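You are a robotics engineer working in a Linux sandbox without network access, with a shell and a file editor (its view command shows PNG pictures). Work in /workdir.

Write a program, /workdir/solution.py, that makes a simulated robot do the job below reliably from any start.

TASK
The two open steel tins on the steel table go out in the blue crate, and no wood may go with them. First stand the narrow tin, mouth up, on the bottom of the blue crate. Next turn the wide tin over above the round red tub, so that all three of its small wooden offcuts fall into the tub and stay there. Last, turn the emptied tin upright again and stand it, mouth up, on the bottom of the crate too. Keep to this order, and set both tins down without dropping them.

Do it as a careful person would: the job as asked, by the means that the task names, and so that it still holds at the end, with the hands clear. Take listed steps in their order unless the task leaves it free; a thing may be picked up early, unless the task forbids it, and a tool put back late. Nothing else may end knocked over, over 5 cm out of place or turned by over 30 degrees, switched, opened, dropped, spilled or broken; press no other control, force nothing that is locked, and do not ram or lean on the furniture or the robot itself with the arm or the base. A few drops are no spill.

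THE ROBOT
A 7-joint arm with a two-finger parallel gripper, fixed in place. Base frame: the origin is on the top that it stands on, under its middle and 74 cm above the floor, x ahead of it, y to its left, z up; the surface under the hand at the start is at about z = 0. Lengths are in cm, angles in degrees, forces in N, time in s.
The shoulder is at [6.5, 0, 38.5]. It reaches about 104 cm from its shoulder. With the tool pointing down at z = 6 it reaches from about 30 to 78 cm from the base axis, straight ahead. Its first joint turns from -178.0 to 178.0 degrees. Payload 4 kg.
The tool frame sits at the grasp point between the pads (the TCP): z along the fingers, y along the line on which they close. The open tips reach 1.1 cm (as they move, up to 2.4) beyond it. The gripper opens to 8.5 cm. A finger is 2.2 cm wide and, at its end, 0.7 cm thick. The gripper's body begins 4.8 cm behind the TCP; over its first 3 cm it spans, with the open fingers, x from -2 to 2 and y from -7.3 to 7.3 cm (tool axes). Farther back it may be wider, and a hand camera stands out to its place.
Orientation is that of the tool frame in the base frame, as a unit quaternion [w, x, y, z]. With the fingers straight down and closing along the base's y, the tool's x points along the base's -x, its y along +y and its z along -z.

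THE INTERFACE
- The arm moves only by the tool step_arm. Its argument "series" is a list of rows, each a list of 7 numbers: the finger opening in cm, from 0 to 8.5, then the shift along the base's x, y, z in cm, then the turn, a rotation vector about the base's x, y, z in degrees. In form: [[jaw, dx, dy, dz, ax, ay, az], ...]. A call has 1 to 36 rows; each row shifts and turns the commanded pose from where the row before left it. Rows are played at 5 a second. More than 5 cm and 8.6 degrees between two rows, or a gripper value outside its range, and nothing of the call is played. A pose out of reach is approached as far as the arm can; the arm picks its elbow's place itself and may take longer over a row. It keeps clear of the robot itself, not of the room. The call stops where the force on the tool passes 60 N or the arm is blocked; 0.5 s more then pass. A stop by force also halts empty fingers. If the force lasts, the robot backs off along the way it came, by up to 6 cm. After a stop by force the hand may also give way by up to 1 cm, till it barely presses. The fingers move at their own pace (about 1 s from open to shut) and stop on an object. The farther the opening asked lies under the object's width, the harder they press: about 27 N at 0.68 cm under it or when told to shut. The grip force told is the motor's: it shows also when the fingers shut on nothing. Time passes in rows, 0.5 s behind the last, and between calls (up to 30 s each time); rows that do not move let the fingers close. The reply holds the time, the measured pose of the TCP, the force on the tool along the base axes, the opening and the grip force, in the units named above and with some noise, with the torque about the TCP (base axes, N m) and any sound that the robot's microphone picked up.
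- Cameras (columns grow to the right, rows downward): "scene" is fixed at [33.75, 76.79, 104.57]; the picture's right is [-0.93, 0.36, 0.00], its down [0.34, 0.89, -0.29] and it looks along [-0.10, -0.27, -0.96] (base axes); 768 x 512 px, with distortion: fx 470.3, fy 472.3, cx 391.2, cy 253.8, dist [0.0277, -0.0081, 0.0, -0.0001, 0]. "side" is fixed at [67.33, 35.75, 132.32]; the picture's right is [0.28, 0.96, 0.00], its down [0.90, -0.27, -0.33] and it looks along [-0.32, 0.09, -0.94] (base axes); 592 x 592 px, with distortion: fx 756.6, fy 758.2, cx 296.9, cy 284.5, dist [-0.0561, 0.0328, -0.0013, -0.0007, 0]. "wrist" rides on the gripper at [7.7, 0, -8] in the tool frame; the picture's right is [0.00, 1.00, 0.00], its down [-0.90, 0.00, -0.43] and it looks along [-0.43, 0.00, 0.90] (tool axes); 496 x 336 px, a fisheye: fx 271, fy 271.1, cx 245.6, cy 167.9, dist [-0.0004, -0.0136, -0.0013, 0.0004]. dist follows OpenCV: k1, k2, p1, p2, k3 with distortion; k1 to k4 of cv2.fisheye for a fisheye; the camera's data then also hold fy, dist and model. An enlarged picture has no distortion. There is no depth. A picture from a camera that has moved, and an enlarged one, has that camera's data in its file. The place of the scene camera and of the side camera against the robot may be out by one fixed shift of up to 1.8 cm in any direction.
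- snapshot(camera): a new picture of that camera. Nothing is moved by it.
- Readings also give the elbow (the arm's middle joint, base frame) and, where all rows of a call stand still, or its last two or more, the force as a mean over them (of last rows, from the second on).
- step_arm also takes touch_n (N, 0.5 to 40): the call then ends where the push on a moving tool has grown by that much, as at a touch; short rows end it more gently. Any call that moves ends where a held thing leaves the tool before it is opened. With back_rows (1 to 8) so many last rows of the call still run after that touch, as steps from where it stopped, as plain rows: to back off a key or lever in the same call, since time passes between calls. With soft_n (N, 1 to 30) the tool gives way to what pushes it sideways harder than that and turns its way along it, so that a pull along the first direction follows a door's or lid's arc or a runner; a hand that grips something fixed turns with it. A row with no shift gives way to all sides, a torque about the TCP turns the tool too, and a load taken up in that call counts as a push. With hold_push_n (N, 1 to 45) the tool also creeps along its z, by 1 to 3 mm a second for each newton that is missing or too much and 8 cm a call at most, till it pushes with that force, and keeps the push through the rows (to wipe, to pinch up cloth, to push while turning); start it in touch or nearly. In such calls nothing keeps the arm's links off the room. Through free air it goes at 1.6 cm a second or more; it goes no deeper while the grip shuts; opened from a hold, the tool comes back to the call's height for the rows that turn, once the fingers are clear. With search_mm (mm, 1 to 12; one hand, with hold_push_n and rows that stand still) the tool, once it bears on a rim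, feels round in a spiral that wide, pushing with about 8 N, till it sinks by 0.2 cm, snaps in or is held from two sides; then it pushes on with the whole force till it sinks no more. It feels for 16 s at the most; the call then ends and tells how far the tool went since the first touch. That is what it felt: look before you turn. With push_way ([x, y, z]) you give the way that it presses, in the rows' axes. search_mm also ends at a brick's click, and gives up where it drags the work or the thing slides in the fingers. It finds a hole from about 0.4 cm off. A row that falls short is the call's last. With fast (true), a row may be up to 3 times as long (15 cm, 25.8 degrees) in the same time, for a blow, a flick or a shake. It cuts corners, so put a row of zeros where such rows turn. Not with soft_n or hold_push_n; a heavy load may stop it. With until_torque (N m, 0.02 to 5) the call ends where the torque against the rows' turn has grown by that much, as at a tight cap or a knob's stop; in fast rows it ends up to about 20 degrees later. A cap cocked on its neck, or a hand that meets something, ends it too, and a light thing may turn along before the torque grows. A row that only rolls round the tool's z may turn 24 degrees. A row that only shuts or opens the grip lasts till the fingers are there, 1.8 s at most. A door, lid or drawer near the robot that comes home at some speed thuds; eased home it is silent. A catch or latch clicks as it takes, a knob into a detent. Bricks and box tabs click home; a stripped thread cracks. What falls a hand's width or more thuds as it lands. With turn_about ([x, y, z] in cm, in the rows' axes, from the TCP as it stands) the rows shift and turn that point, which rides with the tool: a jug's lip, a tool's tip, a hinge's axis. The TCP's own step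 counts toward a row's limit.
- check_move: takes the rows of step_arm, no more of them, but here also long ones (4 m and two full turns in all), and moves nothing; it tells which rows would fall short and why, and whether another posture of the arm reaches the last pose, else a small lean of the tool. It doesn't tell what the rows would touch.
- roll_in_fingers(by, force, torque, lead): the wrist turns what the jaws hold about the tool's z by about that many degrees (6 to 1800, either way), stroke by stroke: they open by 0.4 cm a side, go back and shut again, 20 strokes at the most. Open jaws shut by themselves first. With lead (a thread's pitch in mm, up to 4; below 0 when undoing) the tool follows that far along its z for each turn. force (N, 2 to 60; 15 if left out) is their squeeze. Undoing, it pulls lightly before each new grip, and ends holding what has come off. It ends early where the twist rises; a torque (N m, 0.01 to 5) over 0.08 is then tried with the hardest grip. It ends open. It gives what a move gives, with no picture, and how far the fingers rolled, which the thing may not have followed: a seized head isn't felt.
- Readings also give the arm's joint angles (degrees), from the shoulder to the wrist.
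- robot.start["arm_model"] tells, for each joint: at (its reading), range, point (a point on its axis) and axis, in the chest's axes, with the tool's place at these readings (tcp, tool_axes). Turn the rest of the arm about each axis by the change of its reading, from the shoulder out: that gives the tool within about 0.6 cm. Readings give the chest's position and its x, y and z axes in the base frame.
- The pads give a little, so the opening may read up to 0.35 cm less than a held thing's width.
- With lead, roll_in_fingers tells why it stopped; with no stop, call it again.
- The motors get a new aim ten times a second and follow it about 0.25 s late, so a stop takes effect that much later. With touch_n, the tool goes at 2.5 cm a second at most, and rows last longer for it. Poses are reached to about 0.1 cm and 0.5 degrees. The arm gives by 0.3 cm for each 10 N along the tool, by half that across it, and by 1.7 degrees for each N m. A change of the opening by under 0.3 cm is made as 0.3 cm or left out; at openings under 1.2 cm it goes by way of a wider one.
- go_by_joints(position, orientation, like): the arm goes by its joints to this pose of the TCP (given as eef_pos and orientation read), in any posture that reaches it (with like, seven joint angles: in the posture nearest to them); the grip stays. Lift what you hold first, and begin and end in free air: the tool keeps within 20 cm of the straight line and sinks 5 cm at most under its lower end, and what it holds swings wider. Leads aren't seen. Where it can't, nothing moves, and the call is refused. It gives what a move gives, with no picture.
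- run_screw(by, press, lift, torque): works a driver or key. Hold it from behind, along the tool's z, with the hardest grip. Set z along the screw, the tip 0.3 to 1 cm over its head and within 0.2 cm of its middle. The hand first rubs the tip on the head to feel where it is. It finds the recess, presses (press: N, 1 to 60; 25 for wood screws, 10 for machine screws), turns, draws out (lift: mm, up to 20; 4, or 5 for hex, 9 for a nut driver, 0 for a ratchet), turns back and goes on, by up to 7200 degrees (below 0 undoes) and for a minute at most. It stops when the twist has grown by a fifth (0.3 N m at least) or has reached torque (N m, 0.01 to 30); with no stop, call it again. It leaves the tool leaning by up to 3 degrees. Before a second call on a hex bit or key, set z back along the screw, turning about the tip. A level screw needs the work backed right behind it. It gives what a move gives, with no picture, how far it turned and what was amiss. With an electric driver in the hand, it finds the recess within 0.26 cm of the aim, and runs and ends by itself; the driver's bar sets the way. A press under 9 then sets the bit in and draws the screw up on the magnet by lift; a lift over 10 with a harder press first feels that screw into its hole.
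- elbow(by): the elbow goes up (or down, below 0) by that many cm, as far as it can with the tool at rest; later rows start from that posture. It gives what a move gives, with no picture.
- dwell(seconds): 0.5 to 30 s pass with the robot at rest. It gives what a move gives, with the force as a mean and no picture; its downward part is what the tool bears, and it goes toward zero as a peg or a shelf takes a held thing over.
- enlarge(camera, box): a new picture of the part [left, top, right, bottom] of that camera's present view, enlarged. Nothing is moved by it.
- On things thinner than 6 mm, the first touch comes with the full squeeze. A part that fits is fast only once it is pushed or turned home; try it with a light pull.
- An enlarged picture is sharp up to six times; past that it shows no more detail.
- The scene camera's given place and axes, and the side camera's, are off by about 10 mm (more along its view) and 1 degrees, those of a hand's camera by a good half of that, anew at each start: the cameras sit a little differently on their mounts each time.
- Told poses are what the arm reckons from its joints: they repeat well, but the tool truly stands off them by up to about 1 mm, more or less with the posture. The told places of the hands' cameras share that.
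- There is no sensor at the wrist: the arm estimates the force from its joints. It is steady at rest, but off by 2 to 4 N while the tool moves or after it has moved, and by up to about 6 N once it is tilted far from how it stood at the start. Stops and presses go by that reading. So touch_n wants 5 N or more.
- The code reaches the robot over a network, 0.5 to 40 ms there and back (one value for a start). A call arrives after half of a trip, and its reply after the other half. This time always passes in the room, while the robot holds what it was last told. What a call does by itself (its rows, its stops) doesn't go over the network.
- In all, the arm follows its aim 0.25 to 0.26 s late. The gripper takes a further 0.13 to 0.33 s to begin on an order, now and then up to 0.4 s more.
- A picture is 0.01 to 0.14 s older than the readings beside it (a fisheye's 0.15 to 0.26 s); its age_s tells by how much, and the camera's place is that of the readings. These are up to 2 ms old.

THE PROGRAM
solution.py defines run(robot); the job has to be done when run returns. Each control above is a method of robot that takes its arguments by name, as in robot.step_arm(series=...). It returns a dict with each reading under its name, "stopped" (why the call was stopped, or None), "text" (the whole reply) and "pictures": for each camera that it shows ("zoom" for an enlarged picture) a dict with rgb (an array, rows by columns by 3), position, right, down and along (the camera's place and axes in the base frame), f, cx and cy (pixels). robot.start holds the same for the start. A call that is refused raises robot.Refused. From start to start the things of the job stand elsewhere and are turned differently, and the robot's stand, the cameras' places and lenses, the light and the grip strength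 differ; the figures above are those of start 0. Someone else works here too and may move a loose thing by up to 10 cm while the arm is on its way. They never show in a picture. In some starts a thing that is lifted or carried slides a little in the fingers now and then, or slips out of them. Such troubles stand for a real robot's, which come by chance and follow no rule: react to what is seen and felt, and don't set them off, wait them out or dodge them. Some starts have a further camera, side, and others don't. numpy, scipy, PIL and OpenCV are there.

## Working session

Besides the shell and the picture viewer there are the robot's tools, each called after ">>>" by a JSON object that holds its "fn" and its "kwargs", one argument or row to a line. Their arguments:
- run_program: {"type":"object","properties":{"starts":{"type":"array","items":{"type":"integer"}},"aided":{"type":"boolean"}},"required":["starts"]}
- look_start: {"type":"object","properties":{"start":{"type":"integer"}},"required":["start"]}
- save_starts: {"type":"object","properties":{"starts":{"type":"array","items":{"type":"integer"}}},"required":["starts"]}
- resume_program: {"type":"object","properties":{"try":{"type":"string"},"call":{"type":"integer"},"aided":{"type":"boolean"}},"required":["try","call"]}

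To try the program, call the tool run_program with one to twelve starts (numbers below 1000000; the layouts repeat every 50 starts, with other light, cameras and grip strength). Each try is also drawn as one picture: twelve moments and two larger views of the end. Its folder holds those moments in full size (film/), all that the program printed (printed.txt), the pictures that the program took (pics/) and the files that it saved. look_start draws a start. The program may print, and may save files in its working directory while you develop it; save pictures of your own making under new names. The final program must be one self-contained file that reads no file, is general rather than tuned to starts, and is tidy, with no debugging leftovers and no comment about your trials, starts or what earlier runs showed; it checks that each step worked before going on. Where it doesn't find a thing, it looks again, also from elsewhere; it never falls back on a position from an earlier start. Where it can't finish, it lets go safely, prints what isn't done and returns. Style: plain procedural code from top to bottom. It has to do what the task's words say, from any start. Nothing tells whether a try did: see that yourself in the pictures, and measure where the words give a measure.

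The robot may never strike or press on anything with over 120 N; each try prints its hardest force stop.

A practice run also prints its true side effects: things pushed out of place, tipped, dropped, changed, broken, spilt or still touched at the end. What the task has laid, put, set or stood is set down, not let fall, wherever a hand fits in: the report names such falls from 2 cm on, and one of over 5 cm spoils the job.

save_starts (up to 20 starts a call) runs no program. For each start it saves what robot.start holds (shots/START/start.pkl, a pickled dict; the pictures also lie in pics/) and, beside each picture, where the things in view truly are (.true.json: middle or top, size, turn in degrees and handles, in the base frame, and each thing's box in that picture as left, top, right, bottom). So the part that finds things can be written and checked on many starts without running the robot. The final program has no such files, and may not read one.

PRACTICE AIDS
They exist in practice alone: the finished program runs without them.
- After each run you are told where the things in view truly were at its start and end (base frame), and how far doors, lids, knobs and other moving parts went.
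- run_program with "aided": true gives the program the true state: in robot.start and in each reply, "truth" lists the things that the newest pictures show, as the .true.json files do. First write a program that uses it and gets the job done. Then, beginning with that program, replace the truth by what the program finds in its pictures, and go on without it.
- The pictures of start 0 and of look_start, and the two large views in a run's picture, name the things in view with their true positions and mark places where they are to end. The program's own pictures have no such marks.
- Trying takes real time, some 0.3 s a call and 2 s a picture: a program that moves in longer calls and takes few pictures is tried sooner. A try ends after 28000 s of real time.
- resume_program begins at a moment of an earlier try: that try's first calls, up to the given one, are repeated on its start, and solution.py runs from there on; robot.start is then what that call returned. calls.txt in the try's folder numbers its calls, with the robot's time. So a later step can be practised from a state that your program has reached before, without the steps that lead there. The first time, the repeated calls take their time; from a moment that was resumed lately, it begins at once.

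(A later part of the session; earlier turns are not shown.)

View /workdir/runs/014_start70/film.png

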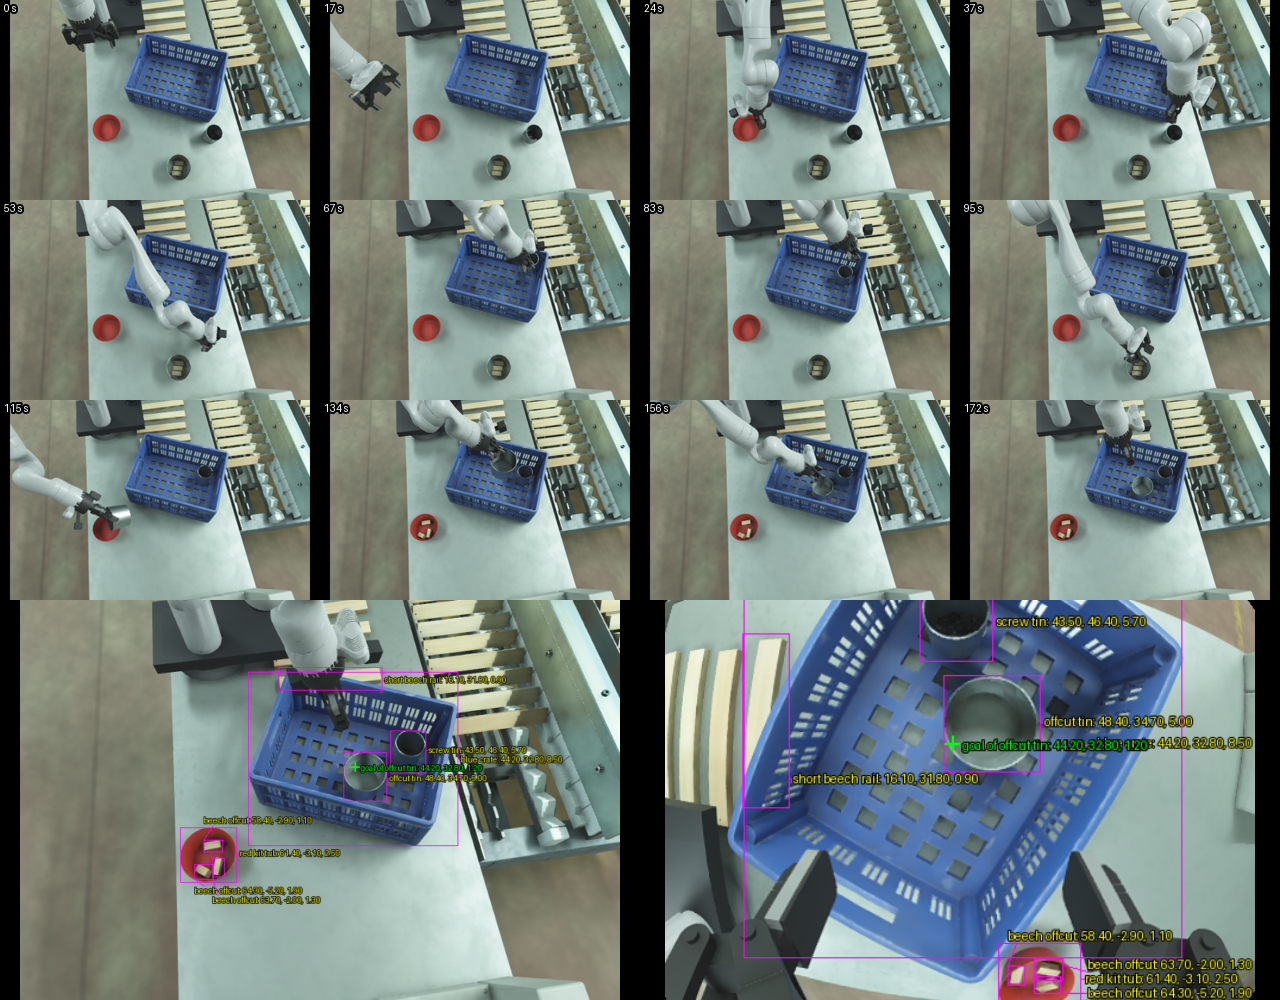

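```bash
cd /workdir && wc -l parts/*.py && cat parts/a_head.py parts/b_plan.py
```

```text
   38 parts/a_head.py
  384 parts/b_plan.py
   51 parts/c_base.py
  207 parts/d_see.py
  174 parts/e_know.py
  219 parts/f_act.py
 1073 total
"""Stand the narrow tin in the crate, empty the wide tin into the tub, stand it in the crate too.

Lengths are in cm and angles in degrees, in the robot's base frame.  A pose is a position and a
rotation matrix; a route is an array of each.  All that is known is kept in one dict, `job`.
"""
import itertools

import cv2
import numpy as np
from scipy.optimize import least_squares
from scipy.spatial.transform import Rotation

UP = np.array([0.0, 0.0, 1.0])
NAMES = {"crate": "blue crate", "tub": "red tub", "narrow": "narrow tin", "wide": "wide tin"}
THINGS = tuple(NAMES)
FREE_HAND = {"tin": None, "open": 8.5}

# Sizes of the things.
RADIUS = {"narrow": 3.5, "wide": 5.0, "tub": 6.2}
HEIGHT = {"narrow": 9.0, "wide": 7.5, "tub": 5.1, "crate": 17.0}
CRATE_OUTSIDE = np.array([20.0, 15.0])
CRATE_INSIDE = np.array([18.1, 13.1])
CRATE_FLOOR = 1.2
# Key desk, display and conduit of the control panel as boxes (low corner, high corner).  Their
# frame has its origin under the first green key and its x along the row of keys.
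PANEL_BOXES = [((-4.5, -5, -50), (39.5, 15, 10.5)), ((-2, 5, -50), (39.5, 15, 14)),
               ((-4.5, 15, -50), (39.5, 23, 27)), ((6, 16, 0), (17, 36, 300))]
# Its green keys and yellow plates, as x + iy in that frame, and their height.
PANEL_MARKS = [("green", 0j), ("green", 7), ("green", 14), ("green", 21), ("warm", 2.2 + 9.4j), ("warm", 30.6 + 9.3j)]
PANEL_MARKS_Z = 9.5
# The robot's own plate, column and camera post.
STAND_BOXES = [((-12, -20, -50), (12.5, 20, 10)), ((1, -5, 0), (11, 5, 44)), ((-9, 11, 0), (-3, 18, 300))]

VIEW_Z = 33.0           # height of the TCP for a look from above
CARRY_Z = 30.0          # height of the TCP at which a held tin clears the crate
AMPLE = 3.0             # slack beyond which a route is no better
LEAST = 0.6             # slack under which a route is not taken


# ---------------------------------------------------------------- geometry

def spin(angle):
    """Rotation about the vertical."""
    return Rotation.from_rotvec(np.multiply.outer(angle, UP), degrees=True).as_matrix()


def wrap(angle):
    return (angle + 180.0) % 360.0 - 180.0


def bearing(v):
    return np.degrees(np.arctan2(v[..., 1], v[..., 0]))


def rotvec(R):
    return Rotation.from_matrix(R.reshape(-1, 3, 3)).as_rotvec().reshape(R.shape[:-1])


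def rotmat(v):
    return Rotation.from_rotvec(v.reshape(-1, 3)).as_matrix().reshape(v.shape + (3,))


def transposed(R):
    return np.swapaxes(R, -1, -2)


def leaning(heading, lean):
    """Tool pointing down, its tips swung by `lean` towards `heading`, the camera on the upper side."""
    return spin(heading) @ rotmat(np.array([0.0, np.radians(-lean), 0.0])) @ np.diag([1.0, -1.0, -1.0])


def heading_of(R):
    return bearing(R[..., 1]) + 90.0


def placed(frame, points):
    """Points of a thing that stands at frame = (x, y, turn), in the base frame."""
    return points @ spin(frame[2]).T + [frame[0], frame[1], 0.0]


def within(frame, points):
    """Points of the base frame, in the frame of a thing that stands at (x, y, turn)."""
    return (points - [frame[0], frame[1], 0.0]) @ spin(frame[2])


def circle(radius, z, count):
    a = np.arange(count) * 2 * np.pi / count
    return np.column_stack([radius * np.cos(a), radius * np.sin(a), np.full(count, z)])


# ---------------------------------------------------------------- model of the arm

def read_arm(start):
    """The arm's joint points and axes with all joints at zero."""
    model = start["arm_model"]
    chest = np.array(start["chest axes"], float)
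    points = np.array(model["point"] + [model["tcp"]]) @ chest + start["chest position"]
    axes = np.array(model["axis"]) @ chest
    axes /= np.linalg.norm(axes, axis=1, keepdims=True)
    tool = (np.array(model["tool_axes"]) @ chest).T
    for j, angle in enumerate(model["at"]):
        R = rotmat(-np.radians(angle) * axes[j])
        points[j + 1:] = (points[j + 1:] - points[j]) @ R.T + points[j]
        axes[j + 1:] = axes[j + 1:] @ R.T
        tool = R @ tool
    length = lambda a, b: np.linalg.norm(points[a] - points[b])
    return {"points": points, "axes": axes, "tool": tool, "range": np.array(model["range"]),
            "skew": np.array([np.cross(np.eye(3), a) for a in axes]),
            "shoulder": np.append(points[0, :2], points[1, 2]),
            "reach": length(1, 3) + length(3, 5), "hand": length(5, 7)}


def forward(arm, q):
    """Joint points (the last is the TCP), joint axes and tool rotation for rows of joint angles."""
    sin, cos = np.sin(np.radians(q))[..., None, None], np.cos(np.radians(q))[..., None, None]
    turns = np.eye(3) + sin * arm["skew"] + (1 - cos) * (arm["skew"] @ arm["skew"])
    points, axes, R = [np.tile(arm["points"][0], (len(q), 1))], [], np.eye(3)
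    for j in range(7):
        R = R @ turns[:, j]
        axes.append(R @ arm["axes"][j])
        points.append(points[j] + R @ (arm["points"][j + 1] - arm["points"][j]))
    return np.stack(points, 1), np.stack(axes, 1), R @ arm["tool"]


def follow(arm, q, P, R):
    """Joint angles and joint points along routes, taken with the least joint motion as the arm does."""
    angles, places = [], []
    points, axes, tool = forward(arm, q)
    for k in range(P.shape[1]):
        J = np.concatenate([np.cross(axes, points[:, 7:] - points[:, :7]) / 100, axes], 2)
        turn = np.cross(transposed(tool), transposed(R[:, k])).sum(1) / 2
        error = np.concatenate([(P[:, k] - points[:, 7]) / 100, turn], 1)
        step = J @ np.linalg.solve(transposed(J) @ J + 2e-5 * np.eye(6), error[..., None])
        q = q + np.degrees(step[..., 0])
        points, axes, tool = forward(arm, q)
        angles.append(q)
        places.append(points)
    return np.stack(angles, 1), np.stack(places, 1)


def hand_balls(opening):
    """Balls (x, y, z, radius) in the tool frame that cover the hand and its camera."""
    half = opening / 2
    tip = np.sqrt(5.75 ** 2 - (half - 0.57) ** 2) - 3.3
    knuckle = np.array([0, half + 1.7, tip - 4.7, 1.5])
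    link = np.array([0, 5.0 + 0.12 * opening, -6.3 - 0.24 * opening, 1.4])
    side = np.array([(0, half + 0.4, tip - 0.9, 1.2), (0, half + 0.4, tip - 2.7, 1.2), knuckle,
                     (knuckle + link) / 2, link, (0, 2.2, -7, 2.2), (5.7, 2.8, -15.3, 2.3)])
    middle = [(0, 0, z, 4.0) for z in (-11.5, -14, -16.5, -19, -21.5, -24)]
    middle += [(0, 0, -27.5, 5.0), (0, 0, -31, 5.8), (-4, 0, -10.2, 2.7), (8.1, 0, -10, 2.6), (5.7, 0, -15.3, 2.3)]
    return np.vstack([side, side * [1, -1, 1, 1], middle])


# ---------------------------------------------------------------- room around the hand

def box_distance(points, low, high):
    d = np.maximum(np.subtract(low, points), np.subtract(points, high))
    outside = np.maximum(d, 0)
    return np.sqrt(np.einsum("...i,...i", outside, outside))


def free_space(world, points, ignore=()):
    """Distance from points to the nearest known thing."""
    d = np.full(points.shape[:-1], np.inf) if "table" in ignore else points[..., 2].copy()
    if "crate" in world:
        x, y, z = np.moveaxis(np.abs(within(world["crate"], points)), -1, 0)
        inward = np.minimum(CRATE_INSIDE[0] - x, CRATE_INSIDE[1] - y)
        outward = np.hypot(np.maximum(x - CRATE_OUTSIDE[0], 0), np.maximum(y - CRATE_OUTSIDE[1], 0))
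        d = np.minimum(d, np.hypot(np.maximum(inward, outward), np.maximum(z - HEIGHT["crate"], 0)))
    for name in RADIUS:
        if name in world and name not in ignore:
            x, y, foot = world[name]
            across = np.hypot(points[..., 0] - x, points[..., 1] - y) - RADIUS[name]
            d = np.minimum(d, np.hypot(np.maximum(across, 0), np.maximum(points[..., 2] - foot - HEIGHT[name], 0)))
    if "panel" in world:
        local = within(world["panel"], points)
        for low, high in PANEL_BOXES:
            d = np.minimum(d, box_distance(local, low, high))
    return d


def tin_edges(grip, margin, count):
    """Points round the mouth and the foot of a gripped tin, in the tool frame."""
    rings = np.vstack([circle(RADIUS[grip["tin"]] + margin, z, count) for z in (0.0, -HEIGHT[grip["tin"]])])
    return grip["rim"] + rings @ grip["axes"].T


def pose_slack(job, P, R, grip, held):
    """How far poses keep the hand, and the tin if it is held, from things and from the end of reach."""
    arm, world = job["arm"], job["world"]
    balls = hand_balls(grip["open"])
    centres = P[..., None, :] + balls[:, :3] @ transposed(R)
    slack = (free_space(world, centres, [grip["tin"]]) - balls[:, 3]).min(-1)
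    if held:
        rings = P[..., None, :] + tin_edges(grip, 0.0, 12) @ transposed(R)
        slack = np.minimum(slack, free_space(world, rings, [grip["tin"], "table"]).min(-1) + 0.5)
    stretch = np.linalg.norm(P - arm["hand"] * R[..., 2] - arm["shoulder"], axis=-1)
    return np.minimum(slack, np.minimum(1.5 * (arm["reach"] - stretch), (stretch - 24) / 2))


def arm_slack(job, q, P, R):
    """How far the joints and the arm's links stay from their limits along routes; also the joint angles."""
    arm = job["arm"]
    angles, points = follow(arm, q, P, R)
    margin = np.minimum(angles - arm["range"][:, 0], arm["range"][:, 1] - angles).min(-1)
    slack = np.minimum(np.minimum(margin, angles[..., 1] + 10) / 5, (points[:, :, 3, 2] - 24) / 4)
    slack = np.minimum(slack, 5 - 2 * np.linalg.norm(points[:, :, 7] - P, axis=-1))
    elbow, wrist, shoulder = (points[:, ::2, None, j] for j in (3, 5, 1))
    along = np.linspace(0, 1, 5)[:, None]
    links = np.concatenate([elbow + (wrist - elbow) * along, elbow + (shoulder - elbow) * along[1:] * 0.6], 2)
    room = free_space(job["world"], links)
    for low, high in STAND_BOXES:
        room = np.minimum(room, box_distance(links, low, high))
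    slack[:, ::2] = np.minimum(slack[:, ::2], room.min(2) - 5.5)
    return slack, angles


def least_slack(slack):
    """The least slack along routes.  A tight spot at the start is forgiven while the route leaves it."""
    first = slack[:, :2].min(1, keepdims=True)
    leaving = (slack > first - 0.3) & (np.arange(slack.shape[1]) < 10)
    return np.where(leaving, AMPLE, slack).min(1)


# ---------------------------------------------------------------- routes

def shares(distance, angle):
    """Fractions that cut a move into steps that one row can make."""
    count = int(max(np.max(distance) / 3.0, np.max(angle) / 6.0)) + 1
    return np.arange(1, count + 1) / count


def straight(P0, R0, P1, R1):
    """Straight routes between rows of poses."""
    turn = rotvec(R1 @ transposed(R0))
    t = shares(np.linalg.norm(P1 - P0, axis=1), np.degrees(np.linalg.norm(turn, axis=1)))[:, None]
    return P0[:, None] + (P1 - P0)[:, None] * t, rotmat(turn[:, None] * t) @ R0[:, None]


def swing(arm, q, P0, R0, P1, R1):
    """Routes that swing round the base and turn the hand the way that its last joint allows."""
    V0, V1 = P0 - arm["shoulder"], P1 - arm["shoulder"]
    r0, r1 = np.hypot(V0[:, 0], V0[:, 1]), np.hypot(V1[:, 0], V1[:, 1])
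    b0, b1, h0, h1 = bearing(V0), bearing(V1), heading_of(R0), heading_of(R1)
    twist = q[:, 4] + q[:, 6]
    turn = b1 - b0 + wrap(h1 - b1) - (twist + wrap(h0 - b0 - twist))
    own0 = spin(-h0) @ R0
    tip = rotvec(spin(-h1) @ R1 @ transposed(own0))
    arc = np.radians(b1 - b0) * np.maximum(r0, r1)
    t = shares(np.sqrt(arc ** 2 + (r1 - r0) ** 2 + (P1 - P0)[:, 2] ** 2), np.hypot(turn, np.degrees(np.linalg.norm(tip, axis=1))))
    mix = lambda a, b: a[:, None] + (b - a)[:, None] * t
    r, b = mix(r0, r1), np.radians(mix(b0, b1))
    P = np.stack([r * np.cos(b), r * np.sin(b), mix(V0[:, 2], V1[:, 2])], -1) + arm["shoulder"]
    return P, rotmat(np.radians(mix(h0, h0 + turn))[..., None] * UP) @ rotmat(tip[:, None] * t[:, None]) @ own0[:, None]


def joined(*routes):
    return np.concatenate([r[0] for r in routes], 1), np.concatenate([r[1] for r in routes], 1)


def transfer(arm, q, P0, R0, P1, R1):
    """Routes that rise to the height of their goals and swing across to them."""
    above = np.column_stack([P0[:, :2], np.maximum(P0[:, 2], P1[:, 2])])
    return joined(straight(P0, R0, above, R0), swing(arm, q, above, R0, P1, R1))


def extend(job, plans, goals, grip, held):
    """Extends plans by one more stage and keeps the best few that differ.

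    `goals` are alternative routes (P, R, worth) for the stage; each is reached by a transfer.
    """
    GP, GR, worth = goals
    own = np.minimum(pose_slack(job, GP[:, ::-2], GR[:, ::-2], grip, held).min(1), AMPLE)
    usable = [g for g in np.argsort(-(own + worth), kind="stable")[:80] if own[g] > LEAST]
    if not plans or not usable:
        return []
    i, g = (a.ravel() for a in np.meshgrid(np.arange(len(plans)), usable))
    q, P0, R0, slack, merit = (np.array([plan[key] for plan in plans])[i] for key in ("q", "P", "R", "slack", "merit"))
    way = transfer(job["arm"], q, P0, R0, GP[g, 0], GR[g, 0])
    P, R = joined(way, (GP[g, 1:], GR[g, 1:])) if GP.shape[1] > 1 else way
    along, angles = arm_slack(job, q, P, R)
    steps = way[0].shape[1]
    along[:, :steps] = np.minimum(along[:, :steps], pose_slack(job, *way, grip, held))
    slack = np.minimum(np.minimum(slack, own[g]), least_slack(along))
    merit = merit + worth[g] - np.linalg.norm(np.diff(angles, axis=1), axis=2).sum(1) / 1000
    kept = []
    for n in np.argsort(-(slack + merit)):
        alike = any(np.linalg.norm(angles[n, -1] - plan["q"]) < 30 for plan in kept)
        if slack[n] > LEAST and not alike and len(kept) < 4:
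            kept.append({"q": angles[n, -1], "P": P[n, -1], "R": R[n, -1], "slack": slack[n], "merit": merit[n],
                         "stages": plans[i[n]]["stages"] + [(GP[g[n]], GR[g[n]])]})
    return kept


def from_here(job):
    P, R = tool_pose(job)
    return [{"q": np.array(job["reading"]["joint angles"], float), "P": P, "R": R, "slack": AMPLE, "merit": 0.0, "stages": []}]


# ---------------------------------------------------------------- grips and goals

HEADINGS = np.arange(-180.0, 180.0, 12.0)
POUR_TILTS = np.arange(0.0, 151.0, 5.0)


def make_grip(tin, side, lean):
    """A way to hold a tin: round its outside (side 0), or by its wall on either side of the hand (1, -1).

    "rim" is the middle of the tin's mouth and "axes" the tin's own frame, both in the tool frame.
    """
    axes = leaning(0.0, lean).T
    if side == 0:
        return {"tin": tin, "open": 8.5, "width": 2 * RADIUS[tin], "axes": axes, "rim": axes @ [0, 0, 2.2]}
    depth = 1.4 * (np.cos(np.radians(lean)) - np.sin(np.radians(lean))) - 0.15
    rim = [np.sin(np.radians(lean)), side * (RADIUS[tin] - 0.2), depth]
    return {"tin": tin, "open": 0.6 * RADIUS[tin] + 0.3, "width": 0.7, "axes": axes, "rim": axes @ rim}


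def grips_for(tin):
    """The grips for a tin, the preferred ones first.  The wide tin needs a leaning hand to be poured."""
    if tin == "wide":
        return [[make_grip(tin, side, lean) for side in (1, -1)] for lean in (40, 34, 46, 28)]
    round_it = [[make_grip(tin, 0, lean)] for lean in (15, 25, 5, 35, 45, 52, 58, 64)]
    return round_it + [[make_grip(tin, side, lean) for side in (1, -1)] for lean in (10, 25, 35, 45)]


def upright_poses(grip, foot, heading):
    """Poses of the hand that have the gripped tin upright with its foot at `foot`."""
    R = spin(heading) @ grip["axes"].T
    return foot + UP * HEIGHT[grip["tin"]] - R @ grip["rim"], R


def descents(P, R):
    """Routes straight down to poses from the carrying height."""
    above = np.column_stack([P[:, :2], np.full(len(P), CARRY_Z)])
    return joined((above[:, None], R[:, None]), straight(above, R, P, R))


def view_goals(target, z, used):
    """Poses at height z with the target in the clear part of the hand's picture; headings not yet used are best."""
    leans, headings = (a.ravel() for a in np.meshgrid([15.0, 30.0, 45.0, 60.0], HEADINGS))
    R = np.array([leaning(heading, lean) for heading, lean in zip(headings, leans)])
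    camera, sight = R @ [7.7, 0.0, -8.0], R @ [-0.26, 0.0, 0.97]
    P = target - camera + sight * ((z + camera[:, 2] - target[2]) / sight[:, 2])[:, None]
    fresh = np.min([np.abs(wrap(headings - heading)) for heading in used], 0) if used else 0.0
    return P[:, None], R[:, None], np.minimum(fresh, 120) / 80 - leans / 50


def pick_goals(job, grip, headings=HEADINGS):
    return *descents(*upright_poses(grip, job["world"][grip["tin"]], headings)), np.zeros(len(headings))


def pour_route(grip, slant, twist, start_z):
    """A route that rolls the tin over, the pinched wall upward and the lowest lip just above a tub at the origin.

    `slant` is how far round the tin the pinch stays from the side when the offcuts slide out, and
    `twist` how far the hand's heading is from its final one at the start.
    """
    t = np.radians(POUR_TILTS)[:, None]
    side = np.sign((grip["axes"].T @ grip["rim"])[1])
    high = np.radians(np.interp(POUR_TILTS, [0, 40, 95, 150], [80, 80, slant, 0.6 * slant]))
    rising = np.column_stack([-np.cos(high), -side * np.sin(high), np.zeros(len(t))])
    tin = rotmat(np.cross(rising, UP) * t)
    tin = spin(np.interp(POUR_TILTS, [0, 90], [twist, 0]) - bearing(tin @ grip["axes"][2])) @ tin
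    R = tin @ grip["axes"].T
    lip = R @ grip["rim"] - RADIUS["wide"] * np.einsum("kij,kj->ki", tin, rising)
    outward = np.einsum("kij,kj->ki", tin, UP * np.sin(t) - rising * np.cos(t))
    P = outward * np.interp(POUR_TILTS, [0, 80], [3, -2.5])[:, None] - lip
    P[:, 2] += HEIGHT["tub"] + 1.6 + HEIGHT["wide"] * np.maximum(np.cos(t[:, 0]), 0)
    balls = hand_balls(grip["open"])
    centres = P[:, None] + balls[:, :3] @ transposed(R)
    over_tub = np.hypot(centres[..., 0], centres[..., 1]) < RADIUS["tub"] + balls[:, 3] + 2
    lift = (balls[:, 3] + 2.6 + HEIGHT["tub"] * over_tub - centres[..., 2]).max(1)
    P[:, 2] += np.maximum.accumulate(np.maximum(lift, 0))
    P[:, 2] = np.maximum(P[:, 2], np.interp(POUR_TILTS, [0, 45, 90], [start_z, start_z, 10]))
    return P, R, lift[np.searchsorted(POUR_TILTS, 120)]


def pour_goals(job, grip):
    """Ways to turn the tin over above the tub and upright again."""
    goals = []
    turns = spin(HEADINGS)[:, None]
    for slant, twist, start_z in itertools.product((40, 20, 65), (0, -40, 40), (17.0, CARRY_Z)):
        P, R, lift = pour_route(grip, slant, twist, start_z)
        P, R = np.concatenate([P, P[-2::-1] + UP]), np.concatenate([R, R[-2::-1]])
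        worth = -0.3 * max(lift, 0) - abs(slant - 40) / 100 - abs(twist) / 400 - start_z / 200
        goals.append((job["world"]["tub"] + (turns @ P[..., None])[..., 0], turns @ R, np.full(len(HEADINGS), worth)))
    return [np.concatenate(part) for part in zip(*goals)]


def place_goals(job, grip):
    """For each heading a spot on the crate's bottom; the narrow tin leaves the middle to the wide one."""
    room = CRATE_INSIDE - RADIUS[grip["tin"]] - 1.5
    x, y = np.meshgrid(np.linspace(-room[0], room[0], 17), np.linspace(-room[1], room[1], 11))
    spots = placed(job["world"]["crate"], np.column_stack([x.ravel(), y.ravel(), np.full(x.size, CRATE_FLOOR)]))
    P, R = upright_poses(grip, spots[:, None], HEADINGS)
    slack = pose_slack(job, P, R, grip, True)
    worth = np.hypot(x, y).ravel() / 15 if grip["tin"] == "narrow" else np.zeros(x.size)
    best = np.argmax(np.minimum(slack, AMPLE) + 0.02 * slack + worth[:, None], 0)
    return *descents(P[best, np.arange(len(HEADINGS))], R), worth[best]


def plan_carry(job, plans, grip):
    """Extends plans that end with a tin in the hand to the end of that tin's errand."""
    if plans and grip["tin"] == "wide" and not job["poured"]:
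        plans = extend(job, plans, pour_goals(job, grip), grip, True)
    return plans and extend(job, plans, place_goals(job, grip), grip, True)


def plan_errand(job, tin):
    """Chooses a grip with which the tin's whole errand can be done; returns it and its plan."""
    best, best_score = None, -np.inf
    for rank, grips in enumerate(grips_for(tin)):
        for grip in grips:
            plans = plan_carry(job, extend(job, from_here(job), pick_goals(job, grip), grip, False), grip)
            score = plans[0]["slack"] + 0.3 * plans[0]["merit"] - 0.05 * rank if plans else -np.inf
            if score > best_score:
                best, best_score = (grip, plans[0]), score
        if best and best[1]["slack"] > 2.0:
            break
    return best
```

```bash
cd /workdir && cat parts/c_base.py parts/d_see.py
```

```text
# ---------------------------------------------------------------- moving

def tool_pose(job):
    w, x, y, z = job["reading"]["orientation"]
    return np.array(job["reading"]["eef_pos"], float), Rotation.from_quat([x, y, z, w]).as_matrix()


def play(job, P, R, **options):
    """Takes the tool along a route; tells whether it got to the end."""
    for part in np.array_split(np.arange(len(P)), (len(P) - 1) // 32 + 1):
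        here = tool_pose(job)
        lead = straight(here[0][None], here[1][None], P[part[:1]], R[part[:1]])
        way, turned = np.vstack([here[0], lead[0][0], P[part[1:]]]), np.vstack([[here[1]], lead[1][0], R[part[1:]]])
        steps = np.hstack([np.diff(way, axis=0), np.degrees(rotvec(turned[1:] @ transposed(turned[:-1])))])
        pieces = np.ceil(np.maximum(np.linalg.norm(steps[:, :3], axis=1) / 4.5, np.linalg.norm(steps[:, 3:], axis=1) / 8) + 1e-6)
        steps = np.repeat(steps / pieces[:, None], pieces.astype(int), 0)
        for first in range(0, len(steps), 36):
            rows = [[job["jaw"], *step] for step in steps[first:first + 36].tolist()]
            job["reading"] = job["robot"].step_arm(series=rows, **options)
            if job["reading"]["stopped"]:
                return False
        if np.linalg.norm(tool_pose(job)[0] - way[-1]) > 1.5:
            return False
    return True


def move(job, P, R, step=3.0, **options):
    """Takes the tool straight to a pose, `step` cm a row at most."""
    P0, R0 = tool_pose(job)
    turn = rotvec(R @ R0.T)
    t = shares(np.linalg.norm(P - P0) * 3.0 / step, np.degrees(np.linalg.norm(turn)))[:, None]
    return play(job, P0 + (P - P0) * t, rotmat(turn * t) @ R0, **options)


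def lift(job, z, step=3.0):
    P, R = tool_pose(job)
    return P[2] > z - 0.5 or move(job, np.append(P[:2], z), R, step)


def travel(job, P, R):
    """Takes the tool to a pose the way that plans do: up, then across."""
    here = from_here(job)[0]
    way = transfer(job["arm"], here["q"][None], here["P"][None], here["R"][None], P[None], R[None])
    return play(job, way[0][0], way[1][0])


def set_jaw(job, opening):
    job["jaw"] = opening
    job["reading"] = job["robot"].step_arm(series=[[opening, 0, 0, 0, 0, 0, 0]] * 3)


# ---------------------------------------------------------------- pictures

def project(view, fix, points):
    """Pixels of points; `fix` is the shift and turn of the camera against its told place."""
    axes = view["axes"] @ rotmat(np.radians(fix[3:]))
    x, y, z = np.moveaxis((points - view["position"] - view["axes"] @ fix[:3]) @ axes, -1, 0)
    k, r = view["dist"], np.hypot(x, y) + 1e-9
    angle = np.minimum(np.arctan2(r, z), 1.3)
    if view["model"] == "fisheye":
        scale = angle * np.polyval([k[3], k[2], k[1], k[0], 1], angle ** 2) / r
        u, v = x * scale, y * scale
    else:
        t = np.tan(np.minimum(angle, 0.95))
        a, b, radial = x * t / r, y * t / r, np.polyval([k[4], k[1], k[0], 1], t * t)
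        u = a * radial + 2 * k[2] * a * b + k[3] * (t * t + 2 * a * a)
        v = b * radial + 2 * k[3] * a * b + k[2] * (t * t + 2 * b * b)
    return np.stack([view["cx"] + view["f"] * u, view["cy"] + view["fy"] * v], -1)


def sample(image, pixels):
    """Values of an image at pixels; NaN outside it."""
    flat = pixels.reshape(-1, 2).astype(np.float32)
    padded = np.resize(flat, (len(flat) // 1000 + 1, 1000, 2))
    values = cv2.remap(image, padded, None, cv2.INTER_LINEAR, borderValue=np.nan)
    return values.ravel()[:len(flat)].reshape(pixels.shape[:-1])


def shown(view, measure, points):
    """A colour measure of the picture at points of the room; NaN where they are out of sight."""
    return sample(view[measure], project(view, view["fix"], points))


def hidden_by_robot(job, view, with_tin):
    """The pixels of a picture that the hand and the arm cover, and the tin in the hand if it counts."""
    P, R = tool_pose(job)
    balls = hand_balls(max(job["reading"]["opening"], 0.0))
    if view["camera"] == "wrist":
        balls = balls[balls[:, 2] > -6.9]
    balls = np.column_stack([P + balls[:, :3] @ R.T, balls[:, 3] + 0.15])
    if view["camera"] != "wrist":
        joints = forward(job["arm"], np.array([job["reading"]["joint angles"]], float))[0][0]
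        links = np.vstack([np.linspace(joints[a], joints[b], 12) for a, b in ((0, 1), (1, 3), (3, 5))])
        balls = np.vstack([balls + [0, 0, 0, 0.8], np.column_stack([links, np.full(len(links), 5.0)])])
    shell = np.vstack([circle(np.cos(a), np.sin(a), 10) for a in (-1.2, -0.6, 0, 0.6, 1.2)])
    bodies = list(balls[:, None, :3] + balls[:, None, 3:] * shell)
    if job["grip"] and with_tin:
        bodies.append(P + tin_edges(job["grip"], 0.4, 24) @ R.T)
    mask = np.zeros(view["rgb"].shape[:2], np.uint8)
    for body in bodies:
        cv2.fillConvexPoly(mask, cv2.convexHull(project(view, view["fix"], body).astype(np.int32)), 1)
    return mask > 0


def take_view(job, camera, with_tin=True):
    """A new picture with the colour measures that tell the things apart; NaN where the robot is in the way."""
    return make_view(job, camera, job["robot"].snapshot(camera=camera)["pictures"][camera], with_tin)


def make_view(job, camera, picture, with_tin=True):
    view = dict(picture, camera=camera, fix=job["fix"][camera])
    view["axes"] = np.column_stack([picture[key] for key in ("right", "down", "along")])
    rgb = cv2.GaussianBlur(picture["rgb"].astype(np.float32), (0, 0), 0.7)
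    rgb[hidden_by_robot(job, view, with_tin)] = np.nan
    r, g, b = np.moveaxis(rgb, -1, 0)
    total = r + g + b + 30
    view["red"], view["green"] = (r - np.maximum(g, b)) / total, (g - np.maximum(r, b)) / total
    view["blue"], view["warm"] = (b - np.maximum(r, 0.9 * g)) / total, (np.minimum(r, 1.15 * g) - b) / total
    view["mouth"] = -np.log(total) - 12 * np.maximum(view["blue"], 0)     # darker than the table, not blue
    return view


def level_grid(centre, span, step, z):
    """A square grid of points at one height."""
    shifts = np.arange(-int(span / step), int(span / step) + 1) * step
    x, y = np.meshgrid(centre[0] + shifts, centre[1] + shifts)
    return np.stack([x, y, np.full(x.shape, z)], -1)


# ---------------------------------------------------------------- outlines of things

# For each thing: the measure that drops across its outline, and by how much at least.
EDGES = {"narrow": ("mouth", 0.06), "wide": ("mouth", 0.04), "tub": ("red", 0.03), "crate": ("blue", 0.02)}
EDGE_RADIUS = {"narrow": 3.3, "wide": 4.8, "tub": 6.15}


def in_base(name, poses, points):
    """Points of a thing's own frame for rows of its poses: (x, y, turn) of the crate, (x, y, z) of the others."""
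    poses = np.asarray(poses)[..., None, :]
    if name == "crate":
        return points @ transposed(spin(poses[..., 0, 2])) + poses * [1, 1, 0]
    return points + poses


def outline(name, poses, eye):
    """Points on a thing's outline as seen from `eye`, and their outward directions, in its own frame."""
    if name == "crate":
        along = np.linspace(-0.85, 0.85, 14)
        normals = np.repeat([[1.0, 0, 0], [-1, 0, 0], [0, 1, 0], [0, -1, 0]], len(along), 0)
        points = (normals + np.tile(along, 4)[:, None] * np.cross(UP, normals)) * np.append(CRATE_OUTSIDE, 0)
        own_eye = (eye - poses * [1, 1, 0])[..., None, :] @ spin(poses[..., 2])
        facing = np.sum((own_eye - points) * normals, -1, keepdims=True) > 0.05 * eye[2]
        return points + np.where(facing, -0.8 * normals, UP * (HEIGHT[name] - 0.4)), normals
    normals = circle(1.0, 0.0, 48)
    if name == "tub":
        normals = normals[normals @ (eye - poses) < RADIUS[name] + 0.2 * eye[2]]
    return normals * EDGE_RADIUS[name] + UP * HEIGHT[name], normals


def trace(view, name, pose, points, normals, width):
    """Where an outline truly runs near its expected place: its points, their pixels and the pixel normals."""
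    measure, drop = EDGES[name]
    at, out, ahead = (project(view, view["fix"], in_base(name, pose, points + d))
                      for d in (0, width * normals, 0.1 * np.cross(UP, normals)))
    across = (ahead - at)[:, ::-1] * [1, -1]
    across /= np.linalg.norm(across, axis=1, keepdims=True) + 1e-9
    reach = np.sum((out - at) * across, 1)
    across *= np.sign(reach)[:, None]
    line = at[:, None] + (np.maximum(np.abs(reach), 2.0)[:, None] * np.linspace(-1, 1, 41))[..., None] * across[:, None]
    fall = sample(view[measure], line - across[:, None]) - sample(view[measure], line + across[:, None])
    best, each = np.argmax(np.nan_to_num(fall), 1), np.arange(len(points))
    good = np.isfinite(fall).all(1) & (fall[each, best] > drop) & (best % 40 > 0)
    return {"name": name, "view": view, "points": points[good], "pixels": line[each, best][good], "across": across[good]}


def misfit(sighting, fix, pose):
    """Distances in pixels between a traced outline and the thing at a pose."""
    pixels = project(sighting["view"], fix, in_base(sighting["name"], pose, sighting["points"]))
    return np.sum((pixels - sighting["pixels"]) * sighting["across"], 1)


def free_part(name):
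    """Which of a pose's three numbers are measured."""
    return np.array([1.0, 1.0, 1.0 if name == "crate" else 0.0])


def fit(sightings, pose, free):
    """Fits the free numbers of a thing's pose to its traced outlines."""
    cost = lambda d: np.concatenate([misfit(s, s["view"]["fix"], pose + d * free) for s in sightings] + [0.3 * d])
    return pose + least_squares(cost, np.zeros(3), loss="cauchy").x * free


def refine(view, name, pose, free):
    """Traces a thing's outline in one picture ever more closely and fits its pose to it."""
    for width in (1.6, 0.8, 0.5) if name == "crate" else (0.5, 0.3):
        sighting = trace(view, name, pose, *outline(name, pose, view["position"]), width)
        pose = fit([sighting], pose, free)
    return dict(sighting, pose=pose)


def ring_scores(view, name, pose, span):
    """For a grid of poses of a round thing: how well its rim shows (up to 1), and what part of it is in sight.

    The score is high where the picture has sharp edges that run along the rim, however faint they are.
    """
    measure, drop = EDGES[name]
    step, radius = 0.2, EDGE_RADIUS[name]
    grid = level_grid(pose, span + radius, step, pose[2] + HEIGHT[name])
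    image = shown(view, measure, grid)
    slope = -(cv2.Sobel(image, -1, 1, 0) + 1j * cv2.Sobel(image, -1, 0, 1)) / 4
    known, slope = np.isfinite(slope), np.nan_to_num(slope)
    size = np.abs(slope)
    weight = size ** 2 / (size ** 2 + drop ** 2 + cv2.blur(size, (7, 7)) ** 2 / 2)
    offset = level_grid([0, 0], radius + 0.5, step, 0) @ [1, 1j, 0]
    ring = np.maximum(1 - np.abs(np.abs(offset) - radius) / step, 0)
    round_ring = lambda field, kernel: cv2.filter2D(field.astype(np.float32), -1, kernel * ring / ring.sum(), borderType=0)
    score = sum(round_ring(weight * wave(n * np.angle(slope)), wave(n * np.angle(offset))) for n in (1, 2, 3) for wave in (np.cos, np.sin)) / 3
    seen = round_ring(known, 1.0)
    return (grid - UP * HEIGHT[name]).reshape(-1, 3), (score / np.maximum(seen, 0.6)).ravel(), seen.ravel()


def crate_scores(view, poses, gap):
    """For rows of poses of the crate: how well its outline shows (up to 1), and what part of it is in sight."""
    points, normals = outline("crate", poses, view["position"])
    inner, outer = (shown(view, "blue", in_base("crate", poses, points + s * normals)) for s in (-gap, gap))
    drop = np.clip((inner - outer) / 0.07, -1, 1)
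    seen = np.isfinite(drop).mean(1)
    return poses, np.nansum(drop, 1) / len(normals) / np.maximum(seen, 0.5), seen


def candidates(view, name, pose, span, turn_span=0.0, count=3):
    """The likeliest places of a thing within `span` of a pose, each fitted to the picture; the best comes first."""
    if name == "crate":
        turns = np.arange(-int(turn_span / 5), int(turn_span / 5) + 1) * 5.0
        poses = np.vstack([level_grid(pose, span, 1.5, pose[2] + turn).reshape(-1, 3) for turn in turns])
        poses, score, seen = crate_scores(view, poses, 1.6)
        score -= 0.003 * np.linalg.norm((poses - pose) * [1, 1, 0.1], axis=1)
    else:
        poses, score, seen = ring_scores(view, name, pose, span)
    found = []
    for _ in range(count):
        best = np.argmax(score)
        if score[best] > 0.2:
            sighting = dict(refine(view, name, poses[best], free_part(name)), score=score[best], seen=seen[best])
            if name == "crate":
                _, (sighting["score"],), (sighting["seen"],) = crate_scores(view, sighting["pose"][None], 0.6)
            found.append(sighting)
        score[np.linalg.norm((poses - poses[best]) * [1, 1, 0.2], axis=1) < 3] = -1
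    return sorted(found, key=lambda sighting: -sighting["score"])


def inside(view, name, pose, measure):
    """A measure's values over the mouth of a tin or of the tub."""
    disc = np.vstack([circle(f * RADIUS[name], HEIGHT[name], int(60 * f)) for f in np.arange(0.1, 0.9, 0.1)])
    values = shown(view, measure, pose + disc)
    return values[np.isfinite(values)]
```

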